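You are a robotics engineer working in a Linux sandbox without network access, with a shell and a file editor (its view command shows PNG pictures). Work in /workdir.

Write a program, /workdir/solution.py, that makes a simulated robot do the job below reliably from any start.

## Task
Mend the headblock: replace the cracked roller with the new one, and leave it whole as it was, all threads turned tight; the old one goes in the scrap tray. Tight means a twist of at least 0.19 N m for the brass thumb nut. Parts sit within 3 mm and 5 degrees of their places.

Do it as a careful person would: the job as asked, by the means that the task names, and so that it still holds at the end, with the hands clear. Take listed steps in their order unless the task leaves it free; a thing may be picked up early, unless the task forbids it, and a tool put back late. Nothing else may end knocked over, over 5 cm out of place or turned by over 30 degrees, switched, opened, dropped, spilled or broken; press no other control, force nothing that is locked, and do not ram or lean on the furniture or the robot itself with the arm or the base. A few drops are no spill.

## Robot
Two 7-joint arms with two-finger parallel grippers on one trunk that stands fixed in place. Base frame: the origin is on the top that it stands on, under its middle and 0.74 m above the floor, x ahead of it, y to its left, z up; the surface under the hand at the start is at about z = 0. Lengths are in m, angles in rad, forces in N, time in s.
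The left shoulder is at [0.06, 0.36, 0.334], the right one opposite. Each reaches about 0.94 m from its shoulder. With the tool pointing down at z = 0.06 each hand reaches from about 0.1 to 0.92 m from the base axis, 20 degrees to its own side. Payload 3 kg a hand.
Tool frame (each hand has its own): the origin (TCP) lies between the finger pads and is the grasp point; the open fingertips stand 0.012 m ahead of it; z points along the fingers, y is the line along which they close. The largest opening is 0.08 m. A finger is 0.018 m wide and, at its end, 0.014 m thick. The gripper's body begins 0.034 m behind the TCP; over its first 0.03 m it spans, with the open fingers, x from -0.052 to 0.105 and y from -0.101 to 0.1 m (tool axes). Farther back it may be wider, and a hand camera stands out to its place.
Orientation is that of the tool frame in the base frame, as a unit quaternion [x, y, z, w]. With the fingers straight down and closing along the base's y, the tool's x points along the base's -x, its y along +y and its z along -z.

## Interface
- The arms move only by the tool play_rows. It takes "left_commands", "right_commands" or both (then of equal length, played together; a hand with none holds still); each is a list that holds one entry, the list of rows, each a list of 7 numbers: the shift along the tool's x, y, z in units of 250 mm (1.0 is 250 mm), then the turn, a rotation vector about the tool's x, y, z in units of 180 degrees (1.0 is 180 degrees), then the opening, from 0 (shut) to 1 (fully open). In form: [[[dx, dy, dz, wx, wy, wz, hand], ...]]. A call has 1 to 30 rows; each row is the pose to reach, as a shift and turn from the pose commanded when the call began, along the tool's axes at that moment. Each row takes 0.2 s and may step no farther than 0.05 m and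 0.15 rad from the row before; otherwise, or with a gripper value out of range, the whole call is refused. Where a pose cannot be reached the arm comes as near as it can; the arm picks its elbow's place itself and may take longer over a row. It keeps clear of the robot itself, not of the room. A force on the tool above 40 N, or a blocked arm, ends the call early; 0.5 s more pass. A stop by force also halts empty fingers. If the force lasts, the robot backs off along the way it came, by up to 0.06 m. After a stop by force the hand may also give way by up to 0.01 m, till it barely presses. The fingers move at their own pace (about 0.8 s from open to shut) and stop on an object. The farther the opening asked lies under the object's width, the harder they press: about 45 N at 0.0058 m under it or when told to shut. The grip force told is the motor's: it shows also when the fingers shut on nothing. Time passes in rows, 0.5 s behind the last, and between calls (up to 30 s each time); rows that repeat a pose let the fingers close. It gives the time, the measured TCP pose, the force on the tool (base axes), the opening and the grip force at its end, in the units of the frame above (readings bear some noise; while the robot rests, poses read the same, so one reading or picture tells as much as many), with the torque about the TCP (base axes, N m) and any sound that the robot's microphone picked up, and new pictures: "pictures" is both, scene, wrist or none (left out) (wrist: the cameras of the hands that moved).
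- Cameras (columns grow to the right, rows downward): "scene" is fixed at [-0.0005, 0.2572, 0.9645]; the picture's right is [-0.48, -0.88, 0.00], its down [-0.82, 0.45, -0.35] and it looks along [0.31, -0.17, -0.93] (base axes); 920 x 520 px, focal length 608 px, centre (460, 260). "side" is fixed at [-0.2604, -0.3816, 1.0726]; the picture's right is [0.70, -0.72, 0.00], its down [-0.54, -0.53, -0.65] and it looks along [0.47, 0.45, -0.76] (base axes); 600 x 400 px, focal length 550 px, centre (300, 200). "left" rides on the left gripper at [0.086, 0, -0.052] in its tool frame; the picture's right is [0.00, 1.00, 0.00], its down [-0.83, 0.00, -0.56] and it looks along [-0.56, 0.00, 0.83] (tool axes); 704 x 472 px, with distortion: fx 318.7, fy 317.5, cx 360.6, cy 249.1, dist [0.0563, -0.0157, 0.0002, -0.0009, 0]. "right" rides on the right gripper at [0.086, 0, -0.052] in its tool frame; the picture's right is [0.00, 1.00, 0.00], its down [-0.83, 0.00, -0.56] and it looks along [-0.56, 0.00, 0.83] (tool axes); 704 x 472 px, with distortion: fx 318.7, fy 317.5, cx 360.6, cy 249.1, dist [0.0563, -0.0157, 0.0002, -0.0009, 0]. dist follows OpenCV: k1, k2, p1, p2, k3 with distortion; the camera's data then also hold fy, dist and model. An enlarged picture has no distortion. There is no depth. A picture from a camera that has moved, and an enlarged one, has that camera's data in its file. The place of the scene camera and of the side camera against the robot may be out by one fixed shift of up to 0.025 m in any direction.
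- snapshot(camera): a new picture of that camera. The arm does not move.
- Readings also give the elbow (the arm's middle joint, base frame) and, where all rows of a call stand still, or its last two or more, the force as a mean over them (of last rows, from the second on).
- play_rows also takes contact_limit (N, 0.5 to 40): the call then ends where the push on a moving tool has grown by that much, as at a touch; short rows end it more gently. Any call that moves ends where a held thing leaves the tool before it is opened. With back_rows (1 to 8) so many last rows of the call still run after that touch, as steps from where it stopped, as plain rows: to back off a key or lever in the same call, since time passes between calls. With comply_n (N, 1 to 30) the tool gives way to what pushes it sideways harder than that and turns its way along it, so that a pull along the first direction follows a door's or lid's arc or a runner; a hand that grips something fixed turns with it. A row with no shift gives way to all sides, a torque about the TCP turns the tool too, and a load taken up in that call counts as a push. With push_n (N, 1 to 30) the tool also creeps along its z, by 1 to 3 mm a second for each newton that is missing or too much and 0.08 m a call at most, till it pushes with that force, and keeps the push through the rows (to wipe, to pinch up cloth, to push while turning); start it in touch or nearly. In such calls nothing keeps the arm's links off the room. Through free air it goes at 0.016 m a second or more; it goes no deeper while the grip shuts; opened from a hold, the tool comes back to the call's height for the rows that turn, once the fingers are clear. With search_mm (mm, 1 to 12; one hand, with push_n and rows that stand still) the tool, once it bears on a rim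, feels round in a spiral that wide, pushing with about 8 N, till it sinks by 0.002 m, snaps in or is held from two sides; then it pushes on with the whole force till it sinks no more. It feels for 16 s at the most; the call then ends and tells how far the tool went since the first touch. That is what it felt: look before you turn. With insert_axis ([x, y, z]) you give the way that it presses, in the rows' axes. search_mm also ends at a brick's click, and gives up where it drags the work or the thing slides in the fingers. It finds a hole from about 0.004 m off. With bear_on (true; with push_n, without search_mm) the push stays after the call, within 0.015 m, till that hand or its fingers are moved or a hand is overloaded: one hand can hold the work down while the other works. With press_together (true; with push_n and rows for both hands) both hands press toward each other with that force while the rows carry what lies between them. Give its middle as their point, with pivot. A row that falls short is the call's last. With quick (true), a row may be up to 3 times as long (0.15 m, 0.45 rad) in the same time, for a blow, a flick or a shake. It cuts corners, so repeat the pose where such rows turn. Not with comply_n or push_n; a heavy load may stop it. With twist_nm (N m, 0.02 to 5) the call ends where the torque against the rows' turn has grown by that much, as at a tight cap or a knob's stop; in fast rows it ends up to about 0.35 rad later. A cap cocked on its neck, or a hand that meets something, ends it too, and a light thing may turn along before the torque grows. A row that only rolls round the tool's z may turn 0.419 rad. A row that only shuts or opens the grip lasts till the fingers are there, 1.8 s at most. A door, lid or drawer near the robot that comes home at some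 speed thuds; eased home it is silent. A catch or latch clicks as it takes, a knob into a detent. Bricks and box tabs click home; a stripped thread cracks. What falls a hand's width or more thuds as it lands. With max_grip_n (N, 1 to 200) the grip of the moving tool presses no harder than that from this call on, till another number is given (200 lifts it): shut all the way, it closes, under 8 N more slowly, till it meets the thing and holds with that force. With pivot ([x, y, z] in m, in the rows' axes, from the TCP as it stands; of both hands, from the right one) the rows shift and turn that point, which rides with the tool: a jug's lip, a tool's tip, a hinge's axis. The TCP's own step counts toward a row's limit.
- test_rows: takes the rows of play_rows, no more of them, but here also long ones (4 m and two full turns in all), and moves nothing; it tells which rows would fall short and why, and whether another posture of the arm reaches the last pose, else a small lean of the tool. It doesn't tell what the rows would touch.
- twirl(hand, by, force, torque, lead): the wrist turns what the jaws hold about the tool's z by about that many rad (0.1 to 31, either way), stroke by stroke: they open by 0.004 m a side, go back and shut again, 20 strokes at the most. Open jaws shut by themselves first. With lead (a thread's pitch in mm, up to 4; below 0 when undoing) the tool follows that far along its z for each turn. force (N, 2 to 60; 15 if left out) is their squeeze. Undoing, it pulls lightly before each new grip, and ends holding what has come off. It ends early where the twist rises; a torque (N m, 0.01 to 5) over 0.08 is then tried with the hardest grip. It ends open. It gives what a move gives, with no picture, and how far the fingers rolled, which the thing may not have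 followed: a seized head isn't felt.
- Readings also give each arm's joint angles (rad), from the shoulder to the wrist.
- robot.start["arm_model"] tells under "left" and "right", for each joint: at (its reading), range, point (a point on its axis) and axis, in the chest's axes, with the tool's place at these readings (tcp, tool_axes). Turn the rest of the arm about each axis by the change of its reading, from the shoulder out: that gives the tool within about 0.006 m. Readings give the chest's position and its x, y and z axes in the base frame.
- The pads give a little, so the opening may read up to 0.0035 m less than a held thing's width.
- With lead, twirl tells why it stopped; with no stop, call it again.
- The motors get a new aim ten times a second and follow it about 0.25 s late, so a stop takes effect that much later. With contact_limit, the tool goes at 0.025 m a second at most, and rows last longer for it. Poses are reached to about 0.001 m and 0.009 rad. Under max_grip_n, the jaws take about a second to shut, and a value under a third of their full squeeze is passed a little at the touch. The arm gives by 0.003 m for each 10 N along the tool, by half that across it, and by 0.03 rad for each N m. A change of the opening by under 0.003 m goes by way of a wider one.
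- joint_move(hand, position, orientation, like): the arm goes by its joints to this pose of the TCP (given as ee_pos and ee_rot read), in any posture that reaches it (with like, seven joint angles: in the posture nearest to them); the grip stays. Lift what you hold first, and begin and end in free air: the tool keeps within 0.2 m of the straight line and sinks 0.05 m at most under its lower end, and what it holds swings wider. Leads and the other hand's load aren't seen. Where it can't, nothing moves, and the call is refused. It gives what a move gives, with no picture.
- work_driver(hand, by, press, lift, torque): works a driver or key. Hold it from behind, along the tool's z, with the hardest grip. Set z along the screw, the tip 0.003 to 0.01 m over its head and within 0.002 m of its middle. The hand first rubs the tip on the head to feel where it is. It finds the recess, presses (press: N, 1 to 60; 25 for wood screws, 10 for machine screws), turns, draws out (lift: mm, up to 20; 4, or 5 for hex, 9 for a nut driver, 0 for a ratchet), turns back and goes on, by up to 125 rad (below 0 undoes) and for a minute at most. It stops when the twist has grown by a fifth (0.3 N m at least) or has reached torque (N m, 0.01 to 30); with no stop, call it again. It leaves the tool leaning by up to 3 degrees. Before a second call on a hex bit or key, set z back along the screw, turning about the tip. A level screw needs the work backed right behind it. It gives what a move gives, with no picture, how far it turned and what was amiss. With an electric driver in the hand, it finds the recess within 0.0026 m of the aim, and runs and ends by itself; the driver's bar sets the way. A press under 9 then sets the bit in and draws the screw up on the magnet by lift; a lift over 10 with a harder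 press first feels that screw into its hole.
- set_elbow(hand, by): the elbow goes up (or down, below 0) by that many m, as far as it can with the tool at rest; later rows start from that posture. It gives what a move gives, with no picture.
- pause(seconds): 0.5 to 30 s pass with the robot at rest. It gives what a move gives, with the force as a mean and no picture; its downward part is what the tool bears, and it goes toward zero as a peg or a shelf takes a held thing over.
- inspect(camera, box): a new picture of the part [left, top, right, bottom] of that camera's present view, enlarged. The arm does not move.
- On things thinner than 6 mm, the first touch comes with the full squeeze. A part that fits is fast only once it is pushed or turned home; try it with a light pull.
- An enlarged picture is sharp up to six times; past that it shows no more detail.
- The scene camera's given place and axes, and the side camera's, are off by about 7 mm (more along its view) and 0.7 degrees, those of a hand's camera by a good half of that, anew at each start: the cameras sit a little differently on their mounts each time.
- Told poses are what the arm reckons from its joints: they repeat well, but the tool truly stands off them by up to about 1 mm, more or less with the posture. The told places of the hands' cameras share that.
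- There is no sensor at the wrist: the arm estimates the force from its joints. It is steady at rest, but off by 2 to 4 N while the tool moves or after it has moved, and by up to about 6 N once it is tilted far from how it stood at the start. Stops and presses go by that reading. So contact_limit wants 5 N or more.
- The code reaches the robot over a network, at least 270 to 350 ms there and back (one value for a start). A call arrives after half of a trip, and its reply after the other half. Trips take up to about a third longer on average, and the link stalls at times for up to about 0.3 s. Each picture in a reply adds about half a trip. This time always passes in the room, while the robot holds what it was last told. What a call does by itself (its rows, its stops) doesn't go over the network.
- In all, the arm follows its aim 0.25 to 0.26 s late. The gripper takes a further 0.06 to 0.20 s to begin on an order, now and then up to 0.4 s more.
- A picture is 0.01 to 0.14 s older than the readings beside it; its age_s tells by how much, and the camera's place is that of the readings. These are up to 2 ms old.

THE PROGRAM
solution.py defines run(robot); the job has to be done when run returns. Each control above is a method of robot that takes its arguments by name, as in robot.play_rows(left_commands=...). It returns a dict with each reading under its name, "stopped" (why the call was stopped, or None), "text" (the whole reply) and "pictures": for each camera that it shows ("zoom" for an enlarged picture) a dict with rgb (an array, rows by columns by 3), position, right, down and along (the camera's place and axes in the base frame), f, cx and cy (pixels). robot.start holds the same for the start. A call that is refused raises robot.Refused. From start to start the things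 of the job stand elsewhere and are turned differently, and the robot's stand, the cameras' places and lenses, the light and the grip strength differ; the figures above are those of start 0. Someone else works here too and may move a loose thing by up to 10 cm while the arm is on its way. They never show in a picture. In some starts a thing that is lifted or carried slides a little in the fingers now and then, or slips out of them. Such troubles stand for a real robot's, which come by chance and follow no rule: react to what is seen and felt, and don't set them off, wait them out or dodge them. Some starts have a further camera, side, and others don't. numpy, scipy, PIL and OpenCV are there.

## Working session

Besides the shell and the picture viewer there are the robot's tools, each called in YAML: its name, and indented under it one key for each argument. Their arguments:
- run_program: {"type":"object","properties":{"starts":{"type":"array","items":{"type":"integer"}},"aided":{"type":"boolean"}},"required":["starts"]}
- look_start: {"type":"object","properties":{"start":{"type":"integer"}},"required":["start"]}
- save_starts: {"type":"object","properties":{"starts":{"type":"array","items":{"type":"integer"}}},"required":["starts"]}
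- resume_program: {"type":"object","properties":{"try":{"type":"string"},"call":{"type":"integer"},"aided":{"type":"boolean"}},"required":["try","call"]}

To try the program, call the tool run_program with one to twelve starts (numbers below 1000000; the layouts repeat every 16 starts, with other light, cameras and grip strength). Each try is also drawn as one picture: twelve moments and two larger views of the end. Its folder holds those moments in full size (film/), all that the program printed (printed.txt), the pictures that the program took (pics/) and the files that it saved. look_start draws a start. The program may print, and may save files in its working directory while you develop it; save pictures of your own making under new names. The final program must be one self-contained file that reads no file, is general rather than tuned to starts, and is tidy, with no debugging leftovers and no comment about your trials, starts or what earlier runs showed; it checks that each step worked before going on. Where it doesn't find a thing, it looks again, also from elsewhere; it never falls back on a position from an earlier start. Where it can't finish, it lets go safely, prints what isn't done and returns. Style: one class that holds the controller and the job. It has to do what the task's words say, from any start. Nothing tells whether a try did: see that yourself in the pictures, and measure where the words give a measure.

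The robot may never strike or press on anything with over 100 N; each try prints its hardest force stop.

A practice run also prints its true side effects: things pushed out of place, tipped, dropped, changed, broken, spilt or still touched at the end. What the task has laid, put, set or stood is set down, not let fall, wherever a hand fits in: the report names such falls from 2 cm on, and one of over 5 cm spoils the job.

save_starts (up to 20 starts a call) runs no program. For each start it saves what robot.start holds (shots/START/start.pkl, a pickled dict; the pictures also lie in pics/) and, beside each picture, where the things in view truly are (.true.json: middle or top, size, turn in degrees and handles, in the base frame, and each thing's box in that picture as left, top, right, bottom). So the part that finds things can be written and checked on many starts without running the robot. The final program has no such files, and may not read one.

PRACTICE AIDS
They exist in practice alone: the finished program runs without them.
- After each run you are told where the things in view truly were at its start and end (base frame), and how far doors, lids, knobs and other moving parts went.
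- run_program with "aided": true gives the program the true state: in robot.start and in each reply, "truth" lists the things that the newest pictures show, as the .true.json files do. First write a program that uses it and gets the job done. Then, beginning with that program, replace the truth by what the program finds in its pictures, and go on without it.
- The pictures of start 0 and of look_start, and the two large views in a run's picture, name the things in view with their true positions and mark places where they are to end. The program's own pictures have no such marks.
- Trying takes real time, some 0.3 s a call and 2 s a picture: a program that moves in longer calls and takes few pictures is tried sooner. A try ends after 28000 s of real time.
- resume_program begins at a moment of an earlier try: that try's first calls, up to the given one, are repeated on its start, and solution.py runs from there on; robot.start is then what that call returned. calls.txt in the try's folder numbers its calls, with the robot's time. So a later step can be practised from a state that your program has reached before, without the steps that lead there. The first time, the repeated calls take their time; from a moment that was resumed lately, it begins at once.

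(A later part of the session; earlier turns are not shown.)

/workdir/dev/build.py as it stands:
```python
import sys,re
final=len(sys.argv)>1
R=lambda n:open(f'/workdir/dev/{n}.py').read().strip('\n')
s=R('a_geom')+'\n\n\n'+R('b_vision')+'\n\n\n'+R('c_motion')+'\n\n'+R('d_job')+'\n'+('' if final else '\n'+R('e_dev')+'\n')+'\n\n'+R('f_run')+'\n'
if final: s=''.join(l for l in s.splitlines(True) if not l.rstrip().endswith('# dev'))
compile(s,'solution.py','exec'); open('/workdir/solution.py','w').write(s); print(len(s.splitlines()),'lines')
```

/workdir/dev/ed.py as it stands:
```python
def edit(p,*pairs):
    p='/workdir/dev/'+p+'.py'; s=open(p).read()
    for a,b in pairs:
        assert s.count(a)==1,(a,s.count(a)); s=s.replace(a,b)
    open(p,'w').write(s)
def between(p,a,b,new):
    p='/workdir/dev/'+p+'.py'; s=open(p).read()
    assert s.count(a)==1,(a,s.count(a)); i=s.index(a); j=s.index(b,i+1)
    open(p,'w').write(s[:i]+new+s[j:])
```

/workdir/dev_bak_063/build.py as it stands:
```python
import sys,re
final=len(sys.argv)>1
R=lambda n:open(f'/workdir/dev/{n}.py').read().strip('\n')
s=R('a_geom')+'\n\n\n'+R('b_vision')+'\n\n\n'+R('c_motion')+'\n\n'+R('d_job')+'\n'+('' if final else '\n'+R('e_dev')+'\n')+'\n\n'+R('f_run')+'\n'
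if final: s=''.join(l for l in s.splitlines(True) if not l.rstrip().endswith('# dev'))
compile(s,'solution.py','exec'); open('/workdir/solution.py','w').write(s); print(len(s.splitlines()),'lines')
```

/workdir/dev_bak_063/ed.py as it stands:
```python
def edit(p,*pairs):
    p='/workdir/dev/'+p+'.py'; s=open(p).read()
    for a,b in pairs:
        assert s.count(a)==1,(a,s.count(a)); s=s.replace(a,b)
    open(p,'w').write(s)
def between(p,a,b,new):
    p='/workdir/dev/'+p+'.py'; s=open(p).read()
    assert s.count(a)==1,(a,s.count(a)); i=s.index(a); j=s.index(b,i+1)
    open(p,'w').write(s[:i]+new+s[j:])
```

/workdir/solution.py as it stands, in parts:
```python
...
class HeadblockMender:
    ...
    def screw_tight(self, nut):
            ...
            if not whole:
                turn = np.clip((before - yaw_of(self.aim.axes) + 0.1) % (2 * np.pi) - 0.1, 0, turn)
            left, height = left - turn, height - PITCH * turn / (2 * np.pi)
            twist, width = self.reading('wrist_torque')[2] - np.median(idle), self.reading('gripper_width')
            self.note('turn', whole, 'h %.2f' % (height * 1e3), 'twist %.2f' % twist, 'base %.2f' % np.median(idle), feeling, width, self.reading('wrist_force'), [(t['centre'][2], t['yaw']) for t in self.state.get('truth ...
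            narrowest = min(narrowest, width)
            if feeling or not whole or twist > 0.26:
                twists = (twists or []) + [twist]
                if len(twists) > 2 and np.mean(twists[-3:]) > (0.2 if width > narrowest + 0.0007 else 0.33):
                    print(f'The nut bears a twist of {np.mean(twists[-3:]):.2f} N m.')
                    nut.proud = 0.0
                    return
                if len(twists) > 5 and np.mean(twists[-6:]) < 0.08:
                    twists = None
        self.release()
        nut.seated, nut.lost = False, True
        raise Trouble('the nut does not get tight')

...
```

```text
truly, at the start (base frame, m): headblock middle [0.258, 0.101, 0.035], turned -130.0 degrees; new roller middle [0.236, 0.308, 0.014], turned -112.0 degrees; head cover middle [0.258, 0.101, 0.053], turned -130.0 degrees; brass thumb nut middle [0.308, 0.16, 0.065], turned -130.0 degrees; brass thumb nut middle [0.208, 0.041, 0.065], turned -130.0 degrees; cracked roller middle [0.226, 0.081, 0.034], turned -130.0 degrees; scrap tray top [0.254, -0.142, 0.004], turned -103.0 degrees; headblock leaflet middle [0.556, 0.144, 0.133], turned -76.0 degrees; green tile block middle [0.56, 0.41, 0.048], turned 89.0 degrees; scrap tray middle [0.254, -0.142, 0.014], turned -103.0 degrees; green tour shirt middle [0.343, 0.541, 0.032], its own corners (two of the hem, then the upper outer ends) [[0.264, 0.537, 0.001], [0.336, 0.545, 0.001], [0.392, 0.443, 0.001], [0.288, 0.618, 0.001]], the middle of its top edge [0.427, 0.519, 0.005], 20% lying open; step three key middle [0.527, 0.739, 0.123], slid to -0.0 (shut 0.0, open 0.003); step four key middle [0.569, 0.739, 0.123], slid to -0.0 (shut 0.0, open 0.003); step five key middle [0.611,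 0.739, 0.123], slid to -0.0 (shut 0.0, open 0.003); step six key middle [0.653, 0.739, 0.123], slid to -0.0 (shut 0.0, open 0.003); step seven key middle [0.695, 0.739, 0.123], slid to -0.0 (shut 0.0, open 0.003)
truly, at the end (base frame, m): headblock middle [0.258, 0.1, 0.035], turned -130.0 degrees; new roller middle [0.226, 0.08, 0.034], turned 173.0 degrees; head cover middle [0.259, 0.1, 0.052], turned -130.0 degrees; brass thumb nut middle [0.308, 0.16, 0.065], turned -160.0 degrees; brass thumb nut middle [0.208, 0.04, 0.065], turned -156.0 degrees; cracked roller middle [0.254, -0.138, 0.014], turned -25.0 degrees; scrap tray top [0.254, -0.142, 0.004], turned -103.0 degrees; scrap tray middle [0.254, -0.142, 0.014], turned -103.0 degrees; red tour shirt middle [0.337, -0.419, 0.032], its own corners (two of the hem, then the upper outer ends) [[0.416, -0.415, 0.001], [0.344, -0.423, 0.001], [0.288, -0.321, 0.001], [0.392, -0.496, 0.001]], the middle of its top edge [0.253, -0.397, 0.005], 20% lying open; step four key middle [0.569, 0.739, 0.123], slid to -0.0 (shut 0.0, open 0.003); step five key middle [0.611, 0.739, 0.123], slid to -0.0 (shut 0.0, open 0.003); step three key middle [0.527, 0.739, 0.123], slid to -0.0 (shut 0.0, open 0.003); step six key middle [0.653, 0.739, 0.123], slid to -0.0 (shut 0.0, open 0.003); step seven key middle [0.695, 0.739, 0.123], slid to -0.0 (shut 0.0, open 0.003); headblock leaflet middle [0.556, 0.144, 0.133], turned -76.0 degrees
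truly, parts that move: step three key slides from 0 (shut) to 3 (open) mm: -0 at the start, -0 to -0 on the way, -0 at the end; step four key slides from 0 (shut) to 3 (open) mm: -0 at the start, -0 to -0 on the way, -0 at the end; step five key slides from 0 (shut) to 3 (open) mm: -0 at the start, -0 to -0 on the way, -0 at the end; step six key slides from 0 (shut) to 3 (open) mm: -0 at the start, -0 to -0 on the way, -0 at the end; step seven key slides from 0 (shut) to 3 (open) mm: -0 at the start, -0 to -0 on the way, -0 at the end; fourth a synthesiser key turns from 0 (shut) to 4 (open) degrees: -0 at the start, -0 to -0 on the way, -0 at the end; fourth g synthesiser key turns from 0 (shut) to 4 (open) degrees: -0 at the start, -0 to -0 on the way, -0 at the end
The nut bears a twist of 0.42 N m.
do up the second nut: the nut slipped out of the fingers.
The nut bears a twist of 0.34 N m.
The headblock is mended.

start 300: the program ran to its end; ended at 979 s after 408 calls; force stops 0; side effects: none; picture: runs/065_start300/film.png
truly, at the start (base frame, m): headblock middle [0.25, 0.123, 0.035], turned -80.0 degrees; new roller middle [0.367, 0.246, 0.01], turned -110.0 degrees; head cover middle [0.25, 0.123, 0.053], turned -80.0 degrees; brass thumb nut middle [0.237, 0.2, 0.065], turned -80.0 degrees; brass thumb nut middle [0.263, 0.046, 0.065], turned -80.0 degrees; cracked roller middle [0.244, 0.085, 0.034], turned -80.0 degrees; scrap tray top [0.282, -0.089, 0.004], turned -108.0 degrees; green tile block middle [0.56, 0.46, 0.048], turned 89.0 degrees; headblock leaflet middle [0.542, 0.154, 0.133], turned -88.0 degrees; green tour shirt middle [0.343, 0.591, 0.032], its own corners (two of the hem, then the upper outer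 ends) [[0.264, 0.587, 0.001], [0.336, 0.595, 0.001], [0.392, 0.493, 0.001], [0.288, 0.668, 0.001]], the middle of its top edge [0.427, 0.569, 0.005], 20% lying open; green spares tray middle [0.272, 0.324, 0.006], turned -90.0 degrees; step six key middle [0.653, 0.789, 0.123], slid to -0.0 (shut 0.0, open 0.003); step seven key middle [0.695, 0.789, 0.123], slid to -0.0 (shut 0.0, open 0.003); step eight key middle [0.737, 0.789, 0.123], slid to -0.0 (shut 0.0, open 0.003); drum machine middle [0.59, 0.847, 0.108], turned 0.0 degrees
truly, at the end (base frame, m): headblock middle [0.248, 0.118, 0.035], turned -79.0 degrees; new roller middle [0.243, 0.081, 0.034], turned -144.0 degrees; head cover middle [0.248, 0.118, 0.052], turned -79.0 degrees; brass thumb nut middle [0.234, 0.195, 0.065], turned -26.0 degrees; brass thumb nut middle [0.262, 0.042, 0.065], turned -75.0 degrees; cracked roller middle [0.284, -0.088, 0.014], turned -115.0 degrees; scrap tray top [0.282, -0.089, 0.004], turned -108.0 degrees; scrap tray middle [0.282, -0.089, 0.014], turned -108.0 degrees; red tour shirt middle [0.337, -0.369, 0.032], its own corners (two of the hem, then the upper outer ends) [[0.416, -0.365, 0.001], [0.344, -0.373, 0.001], [0.288, -0.271, 0.001], [0.392, -0.446, 0.001]], the middle of its top edge [0.253, -0.347, 0.005], 20% lying open; headblock leaflet middle [0.542, 0.154, 0.133], turned -88.0 degrees; green tile block middle [0.56, 0.46, 0.048], turned 89.0 degrees; red pedal lead middle [0.305, -0.491, -0.009]; green spares tray middle [0.272, 0.324, 0.006], turned -90.0 degrees
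truly, parts that move: step six key slides from 0 (shut) to 3 (open) mm: -0 at the start, -0 to -0 on the way, -0 at the end; step seven key slides from 0 (shut) to 3 (open) mm: -0 at the start, -0 to -0 on the way, -0 at the end; step eight key slides from 0 (shut) to 3 (open) mm: -0 at the start, -0 to -0 on the way, -0 at the end
The nut bears a twist of 0.40 N m.
The nut bears a twist of 0.58 N m.
The headblock is mended.

start 301: the program ran to its end; ended at 1021 s after 427 calls; force stops 0; side effects: none; picture: runs/065_start301/film.png
truly, at the start (base frame, m): headblock middle [0.303, -0.039, 0.035], turned -137.0 degrees; new roller middle [0.124, 0.157, 0.01], turned 144.0 degrees; head cover middle [0.303, -0.039, 0.053], turned -137.0 degrees; brass thumb nut middle [0.361, 0.014, 0.065], turned -137.0 degrees; brass thumb nut middle [0.246, -0.092, 0.065], turned -137.0 degrees; cracked roller middle [0.268, -0.054, 0.034], turned -137.0 degrees; scrap tray top [0.296, -0.313, 0.004], turned -116.0 degrees; headblock leaflet middle [0.543, -0.022, 0.133], turned -86.0 degrees; green tile block middle [0.56, 0.26, 0.048], turned 89.0 degrees; scrap tray middle [0.296, -0.313, 0.014], turned -116.0 degrees; green spares tray middle [0.32, 0.171, 0.006], turned -77.0 degrees; red tour shirt middle [0.337, -0.569, 0.032], its own corners (two of the hem, then the upper outer ends) [[0.416, -0.565, 0.001], [0.344, -0.573, 0.001], [0.288, -0.471, 0.001], [0.392, -0.646, 0.001]], the middle of its top edge [0.253, -0.547, 0.005], 20% lying open
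truly, at the end (base frame, m): headblock middle [0.303, -0.038, 0.035], turned -138.0 degrees; new roller middle [0.268, -0.054, 0.034], turned 176.0 degrees; head cover middle [0.303, -0.038, 0.052], turned -137.0 degrees; brass thumb nut middle [0.361, 0.014, 0.065], turned -101.0 degrees; brass thumb nut middle [0.245, -0.091, 0.065], turned 154.0 degrees; cracked roller middle [0.295, -0.311, 0.014], turned -115.0 degrees; scrap tray top [0.296, -0.314, 0.004], turned -116.0 degrees; scrap tray middle [0.296, -0.314, 0.014], turned -116.0 degrees; red tour shirt middle [0.337, -0.569, 0.032], its own corners (two of the hem, then the upper outer ends) [[0.416, -0.565, 0.001], [0.344, -0.573, 0.001], [0.288, -0.471, 0.001], [0.392, -0.646, 0.001]], the middle of its top edge [0.253, -0.547, 0.005], 20% lying open; headblock leaflet middle [0.543, -0.022, 0.133], turned -86.0 degrees; red pedal lead middle [0.305, -0.691, -0.009]; yellow pedal lead middle [0.305, -0.707, -0.009]
truly, parts that move: step four key slides from 0 (shut) to 3 (open) mm: -0 at the start, -0 to -0 on the way, -0 at the end; step five key slides from 0 (shut) to 3 (open) mm: -0 at the start, -0 to -0 on the way, -0 at the end; step three key slides from 0 (shut) to 3 (open) mm: -0 at the start, -0 to -0 on the way, -0 at the end; step two key slides from 0 (shut) to 3 (open) mm: -0 at the start, -0 to -0 on the way, -0 at the end; step one key slides from 0 (shut) to 3 (open) mm: -0 at the start, -0 to -0 on the way, -0 at the end; fourth d synthesiser key turns from 0 (shut) to 4 (open) degrees: -0 at the start, -0 to -0 on the way, -0 at the end; fourth g synthesiser key turns from 0 (shut) to 4 (open) degrees: -0 at the start, -0 to -0 on the way, -0 at the end; third g synthesiser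 key turns from 0 (shut) to 4 (open) degrees: -0 at the start, -0 to -0 on the way, -0 at the end
The nut bears a twist of 0.35 N m.
The nut bears a twist of 0.40 N m.
The headblock is mended.

start 302: the program ran to its end; ended at 991 s after 403 calls; force stops 0; side effects: none; picture: runs/065_start302/film.png
truly, at the start (base frame, m): headblock middle [0.267, 0.136, 0.035], turned -106.0 degrees; new roller middle [0.295, 0.352, 0.014], turned -165.0 degrees; head cover middle [0.267, 0.136, 0.053], turned -106.0 degrees; brass thumb nut middle [0.288, 0.211, 0.065], turned -106.0 degrees; brass thumb nut middle [0.245, 0.061, 0.065], turned -106.0 degrees; cracked roller middle [0.245, 0.105, 0.034], turned -106.0 degrees; scrap tray top [0.291, -0.128, 0.004], turned -57.0 degrees; headblock leaflet middle [0.532, 0.141, 0.133], turned -99.0 degrees; green tour shirt middle [0.343, 0.591, 0.032], its own corners (two of the hem, then the upper outer ends) [[0.264, 0.587, 0.001], [0.336, 0.595, 0.001], [0.392, 0.493, 0.001], [0.288, 0.668, 0.001]], the middle of its top edge [0.427, 0.569, 0.005], 20% lying open; green spares tray middle [0.319, 0.383, 0.006], turned -96.0 degrees; green tile block middle [0.56, 0.46, 0.048], turned 89.0 degrees; plectrum tin middle [0.14, 0.5, 0.008], turned -87.0 degrees; step two key middle [0.485, 0.789, 0.123], slid to -0.0 (shut 0.0, open 0.003); step three key middle [0.527, 0.789, 0.123], slid to -0.0 (shut 0.0, open 0.003); step four key middle [0.569, 0.789, 0.123], slid to -0.0 (shut 0.0, open 0.003); scrap tray middle [0.291, -0.128, 0.014], turned -57.0 degrees
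truly, at the end (base frame, m): headblock middle [0.266, 0.136, 0.035], turned -106.0 degrees; new roller middle [0.245, 0.104, 0.034], turned -165.0 degrees; head cover middle [0.267, 0.136, 0.052], turned -106.0 degrees; brass thumb nut middle [0.288, 0.211, 0.065], turned -45.0 degrees; brass thumb nut middle [0.245, 0.061, 0.065], turned -68.0 degrees; cracked roller middle [0.293, -0.128, 0.014], turned -55.0 degrees; scrap tray top [0.291, -0.128, 0.004], turned -58.0 degrees; scrap tray middle [0.291, -0.128, 0.014], turned -58.0 degrees; red tour shirt middle [0.337, -0.369, 0.032], its own corners (two of the hem, then the upper outer ends) [[0.416, -0.365, 0.001], [0.344, -0.373, 0.001], [0.288, -0.271, 0.001], [0.392, -0.446, 0.001]], the middle of its top edge [0.253, -0.347, 0.005], 20% lying open; headblock leaflet middle [0.532, 0.141, 0.133], turned -99.0 degrees; red pedal lead middle [0.305, -0.491, -0.009]; yellow pedal lead middle [0.305, -0.507, -0.009]; green pedal lead middle [0.305, -0.523, -0.009]; green tile block middle [0.56, 0.46, 0.048], turned 89.0 degrees; step four key middle [0.569, 0.789, 0.123], slid to -0.0 (shut 0.0, open 0.003)
truly, parts that move: step two key slides from 0 (shut) to 3 (open) mm: -0 at the start, -0 to -0 on the way, -0 at the end; step three key slides from 0 (shut) to 3 (open) mm: -0 at the start, -0 to -0 on the way, -0 at the end; step four key slides from 0 (shut) to 3 (open) mm: -0 at the start, -0 to -0 on the way, -0 at the end
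The nut bears a twist of 0.42 N m.
The nut bears a twist of 0.34 N m.
The headblock is mended.

start 303: the program ran to its end; ended at 1128 s after 491 calls; force stops 0; side effects: none; picture: runs/065_start303/film.png
truly, at the start (base frame, m): headblock middle [0.213, 0.116, 0.035], turned -76.0 degrees; new roller middle [0.332, 0.354, 0.01], turned 139.0 degrees; head cover middle [0.213, 0.116, 0.053], turned -76.0 degrees; brass thumb nut middle [0.194, 0.192, 0.065], turned -76.0 degrees; brass thumb nut middle [0.231, 0.04, 0.065], turned -76.0 degrees; cracked roller middle [0.209, 0.078, 0.034], turned -76.0 degrees; scrap tray top [0.274, -0.143, 0.004], turned -77.0 degrees; green tile block middle [0.51, 0.46, 0.048], turned 89.0 degrees; headblock leaflet middle [0.498, 0.123, 0.133], turned -98.0 degrees; green tour shirt middle [0.293, 0.591, 0.032], its own corners (two of the hem, then the upper outer ends) [[0.214, 0.587, 0.001], [0.286, 0.595, 0.001], [0.342, 0.493, 0.001], [0.238, 0.668, 0.001]], the middle of its top edge [0.377, 0.569, 0.005], 20% lying open; step two key middle [0.435, 0.789, 0.123], slid to -0.0 (shut 0.0, open 0.003); step three key middle [0.477, 0.789, 0.123], slid to -0.0 (shut 0.0, open 0.003); step four key middle [0.519, 0.789, 0.123], slid to -0.0 (shut 0.0, open 0.003); step five key middle [0.561, 0.789, 0.123], slid to -0.0 (shut 0.0, open 0.003); green spares tray middle [0.199, 0.333, 0.006], turned -85.0 degrees; step six key middle [0.603, 0.789, 0.123], slid to -0.0 (shut 0.0, open 0.003)
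truly, at the end (base frame, m): headblock middle [0.213, 0.115, 0.035], turned -76.0 degrees; new roller middle [0.21, 0.078, 0.034], turned -167.0 degrees; head cover middle [0.213, 0.116, 0.052], turned -76.0 degrees; brass thumb nut middle [0.195, 0.191, 0.065], turned -33.0 degrees; brass thumb nut middle [0.232, 0.04, 0.065], turned 74.0 degrees; cracked roller middle [0.29, -0.138, 0.014], turned -55.0 degrees; scrap tray top [0.274, -0.143, 0.004], turned -77.0 degrees; scrap tray middle [0.274, -0.143, 0.014], turned -77.0 degrees; red tour shirt middle [0.287, -0.369, 0.032], its own corners (two of the hem, then the upper outer ends) [[0.366, -0.365, 0.001], [0.294, -0.373, 0.001], [0.238, -0.271, 0.001], [0.342, -0.446, 0.001]], the middle of its top edge [0.203, -0.347, 0.005], 20% lying open; headblock leaflet middle [0.498, 0.123, 0.133], turned -98.0 degrees; red pedal lead middle [0.255, -0.491, -0.009]; yellow pedal lead middle [0.255, -0.507, -0.009]; green pedal lead middle [0.255, -0.523, -0.009]; green tile block middle [0.51, 0.46, 0.048], turned 89.0 degrees; step five key middle [0.561, 0.789, 0.123], slid to -0.0 (shut 0.0, open 0.003)
truly, parts that move: step two key slides from 0 (shut) to 3 (open) mm: -0 at the start, -0 to -0 on the way, -0 at the end; step three key slides from 0 (shut) to 3 (open) mm: -0 at the start, -0 to -0 on the way, -0 at the end; step four key slides from 0 (shut) to 3 (open) mm: -0 at the start, -0 to -0 on the way, -0 at the end; step five key slides from 0 (shut) to 3 (open) mm: -0 at the start, -0 to -0 on the way, -0 at the end; step six key slides from 0 (shut) to 3 (open) mm: -0 at the start, -0 to -0 on the way, -0 at the end; fifth c synthesiser key turns from 0 (shut) to 4 (open) degrees: -0 at the start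, -0 to -0 on the way, -0 at the end; fourth b synthesiser key turns from 0 (shut) to 4 (open) degrees: -0 at the start, -0 to -0 on the way, -0 at the end; fourth a synthesiser key turns from 0 (shut) to 4 (open) degrees: -0 at the start, -0 to -0 on the way, -0 at the end
take off the second nut: the nut slipped out of the fingers.
put the new roller on: the new roller now lies out of easy reach.
put the cover on: the cover slipped out of the fingers.
The nut bears a twist of 0.35 N m.
The nut bears a twist of 0.34 N m.
The headblock is mended.
```

```bash
cd /workdir; mkdir -p dev_bak_065 && cp dev/*.py dev_bak_065/; python3 - <<'E'
import re,glob,numpy as np
free=[]
for f in sorted(glob.glob('runs/065_*/log.txt')):
    seq=[]
    for l in open(f):
        m=re.match(r'\S+ turn (\w+) h (\S+) twist (\S+) base (\S+) (\w+) (\S+)',l)
        if m:
            whole,h,t,b,feel,w=m.groups(); h,t,w=float(h),float(t),float(w)
            if feel=='False' and whole=='True' and h>0.9: free.append(t)
            if feel=='True' or whole=='False' or t>0.26: seq.append('%.2f%s'%(t,'' if feel=='True' else '[h%.2f]'%h)+('*' if w>0.0253 else ''))
        elif ' seated nut' in l: print(f[9:17],' '.join(seq)); seq=[]
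free=np.array(free); print(len(free),free.mean(),free.std(),free.max())
E
grep -c " stop " runs/065_*/log.txt | tr '\n' ' '; grep -h " stop " runs/065_*/log.txt | cut -d' ' -f3-6 | cut -c1-22 | sort | uniq -c | sort -rn | head; grep "REFUSAL\|ELBOW\|BACKOUT\|CRASH\|felt" runs/065_*/log.txt | cut -c1-170
```

```text
start292 -0.12[h-0.35] 0.35 0.30 0.57
start292 -0.12[h-0.25] 0.30 0.30 0.34 0.34 0.44
start293 -0.07[h-0.26] 0.39 0.47 0.40
start293 -0.24[h-0.27] 0.41 0.52 0.55
start294 -0.18[h-0.30] 0.36 0.31 0.51
start294 -0.26[h-0.31] 0.20 0.26 0.47 0.49
start295 -0.17[h-0.31] 0.40 0.41 0.55
start295 -0.28[h-0.24] 0.28 0.43 0.39
start296 -0.22[h-0.22] 0.25 0.33 0.47
start296 -0.18[h-0.34] 0.31 0.26 0.33 0.39 0.51
start297 0.22[h5.08]* 0.22* 0.10* 0.07* 0.08* 0.21* 0.21* 0.14* -0.12* -0.10* 0.04[h4.47]* 0.05* 0.07* -0.06* -0.07* -0.15* 0.12[h3.35] 0.12 0.25 0.06 0.17 0.04 0.01 0.07 0.24 0.03 -0.02 -0.12[h1.47] 0.01 0.07 -0.06 -0.12 -0.01 0.27[h0.70] 0.17 0.18 0.05 0.02 -0.07 -0.04 0.02[h-0.15] 0.16 0.11 0.02 0.18 0.07 0.24 0.12 0.23 0.26 0.45 0.42
start297 0.11[h-0.25]* 0.36* 0.38* 0.50*
start298 0.01[h-0.19]* 0.08* 0.03* -0.06* -0.14* 0.00* -0.21[h-0.35] 0.47 0.48 0.43
start298 -0.17[h-0.33] 0.17 0.52 0.41
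start299 -0.20[h-0.26] 0.33 0.46 0.48
start299 0.02[h-0.25] 0.37 0.33 0.32
start300 0.12[h-0.34] 0.28 0.43 0.48
start300 -0.18[h-0.30] 0.45 0.60 0.68
start301 -0.25[h-0.33] 0.30 0.48 0.28
start301 -0.15[h-0.31] 0.46 0.38 0.35
start302 -0.22[h-0.39] 0.39 0.39 0.48
start302 -0.06[h-0.25] 0.25 0.36 0.30 0.35
start303 -0.14[h-0.25] 0.25 0.39 0.40
start303 0.20[h-0.25] 0.40 0.21 0.29 0.51
204 -0.015833333333333335 0.07981468528365006 0.21
runs/065_start292/log.txt:11 runs/065_start293/log.txt:12 runs/065_start294/log.txt:13 runs/065_start295/log.txt:12 runs/065_start296/log.txt:10 runs/065_start297/log.txt:15 runs/065_start298/log.txt:13 runs/065_start299/log.txt:13 runs/065_start300/log.txt:12 runs/065_start301/log.txt:10 runs/065_start302/log.txt:10 runs/065_start303/log.txt:13      30 stopped in row 9
     26 stopped in row 10
     13 stopped in row 11
     12 stopped in row 2
     11 stopped in row 6
      9 stopped in row 14
      7 stopped in row 8
      7 stopped in row 4
      6 stopped in row 7
      5 stopped in row 5
runs/065_start292/log.txt:661.6 felt gap 0.8 [-0.146   0.1032  0.6774]
runs/065_start293/log.txt:617.2 felt gap 0.4 [ 0.8924 -1.341   0.3136]
runs/065_start294/log.txt:543.7 REFUSAL joint_move it found no way there; nothing moved
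runs/065_start294/log.txt:607.4 felt gap 0.7 [ 1.1146 -0.4444  0.6161]
runs/065_start294/log.txt:667.8 felt gap 0.4 [-0.0262 -2.584  -0.0142]
runs/065_start294/log.txt:964.3 felt gap 0.9 [-0.1927  0.0311  0.6835]
runs/065_start295/log.txt:694.5 felt gap 0.2 [ 0.4841 -0.0046  0.0959]
runs/065_start295/log.txt:782.6 felt gap 0.8 [ 0.2765 -0.9192  0.7491]
runs/065_start298/log.txt:626.2 felt gap -0.4 [ 1.7957 -0.3168 -0.4911]
runs/065_start299/log.txt:476.6 REFUSAL joint_move it found no way there; nothing moved
runs/065_start299/log.txt:538.7 felt gap 0.2 [-0.5577  0.0435  0.1959]
runs/065_start299/log.txt:860.7 felt gap 0.6 [ 0.5605 -0.8819  0.6442]
runs/065_start300/log.txt:628.7 felt gap 0.5 [-3.8509 -2.7949  0.0281]
runs/065_start300/log.txt:814.2 felt gap 0.8 [ 1.2967 -0.6648  0.6939]
runs/065_start303/log.txt:374.1 REFUSAL joint_move it found no way there; nothing moved
runs/065_start303/log.txt:606.6 REFUSAL joint_move it found no way there; nothing moved
runs/065_start303/log.txt:621.6 felt gap 0.2 [-0.5051  0.1001  0.1207]
```

```bash
cd /workdir && grep "STEP\|HAND\|fetch\|seated\|TROUBLE\|fallen" runs/065_start295/log.txt | cut -c1-130
```

```text
0.0 STEP find the headblock
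37.9 STEP take off the first nut
62.5 fetch nut q 0.93 [0.1576 0.2289 0.0649] [ 0.2131  0.0688 -0.0692] 
378.2 STEP take off the second nut
400.0 fetch nut q 0.90 [0.1719 0.0742 0.0653] [0.0507 0.0377 0.3076] 
553.3 STEP take off the cover
570.8 fetch cover q 0.93 [0.165  0.1514 0.0525] [-0.1654  0.9178  0.0173] 
589.5 STEP look into the headblock
607.7 STEP put the cracked roller in the scrap tray
631.5 fetch cracked roller q 0.78 [0.1559 0.115  0.0338] [ 0.1738  0.0848 -0.1766] 
652.0 STEP put the new roller on
673.8 fetch new roller q 0.86 [0.3574 0.1747 0.0098] [ 0.0889  0.1271 -0.0234] 
699.0 seated new roller q 0.87 [0.022  0.0974 0.1992] tilt 0.2 
699.0 STEP put the cover on
717.4 fetch cover q 0.95 [ 0.1797 -0.0692  0.0053] [-0.3962  0.5704 -0.3082] 
742.6 seated cover q 0.94 [ 0.141   0.6786 -0.0885] tilt 0.2 
742.6 STEP do up the first nut
763.3 fetch nut q 0.93 [0.3003 0.1302 0.008 ] [ 0.3303 -0.1107  0.978 ] 
789.2 fetch nut q 0.91 [0.1581 0.229  0.0715] [ 0.2665 -0.2533  0.6644] 
1084.2 seated nut q 0.88 [ 0.3425 -0.0982  0.7241] tilt 0.4 
1084.2 STEP do up the second nut
1105.5 fetch nut q 0.95 [0.3205 0.2303 0.0066] [-0.2392  0.0829 -0.4394] 
1130.3 fetch nut q 0.90 [0.1717 0.0744 0.0712] [-0.3392  0.0863  0.3781] 
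1262.1 seated nut q 0.83 [-0.555  -0.5167  0.3883] tilt 0.3 
1262.1 STEP see that the cracked roller is still in the tray
```

```bash
cd /workdir && python3 - <<'E'
import sys; sys.path.insert(0,'dev')
from ed import *
edit('d_job',
("""                if len(twists) > 2 and np.mean(twists[-3:]) > (0.2 if width > narrowest + 0.0007 else 0.33):
""","""                forced_apart = width > narrowest + 0.0007 and height < 0.0005
                if len(twists) > 2 and np.mean(twists[-3:]) > (0.2 if forced_apart else 0.33):
"""))
E
python3 dev/build.py final && python3 dev/undef.py && python3 -m py_compile solution.py && sed -n 1,30p solution.py && grep -n '#' solution.py | grep -v '# ----' ; awk 'length>135' solution.py | wc -l; grep -n -i 'start\b\|trial\|try \|run \|earlier\|debug' solution.py | grep '"""\|#' | cut -c1-190
```

```text
1896 lines
undefined set()
no attr set()
unused methods {'mend', '__init__'}
unused {'run'}
"""Mends the headblock: nuts off, cover off, roller swapped, cover on, nuts tight."""
from contextlib import suppress
from itertools import pairwise, product
from types import SimpleNamespace

import cv2
import numpy as np
from scipy import ndimage
from scipy.spatial import cKDTree
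from scipy.spatial.transform import Rotation

UP = np.array([0.0, 0.0, 1.0])
SIDE = {'right': 1.0, 'left': -1.0}
OTHER = {'right': 'left', 'left': 'right'}
FULL_OPENING = 0.08
FINGERTIP = 0.012
CAMERA_CORNER = (0.105, 0.0, -0.04)


# ---------------------------------------------------------------- poses

def turned(vector):
    return Rotation.from_rotvec(vector).as_matrix()


def turn_between(first, second):
    """The rotation vector that takes the first axes to the second, in the first axes."""
    return Rotation.from_matrix(first.T @ second).as_rotvec()


546:# Each shape has its origin in its middle (fixed things: on the table) and z up. Its edges are
547:# rounds (x, y, radius, low, high), rings (x, y, radius, z) and lines; its colours are patches
548:# (shade, z, weight, box, range of distance from the box); its tops are points to keep clear of.
1
87:    """Poses from start (left out) to end; sweep is the change of yaw, if not the shortest."""
790:        """The pose last commanded, which the rows of the next call start from."""
996:        """Travels to the start of the best plan that the robot can follow."""
```

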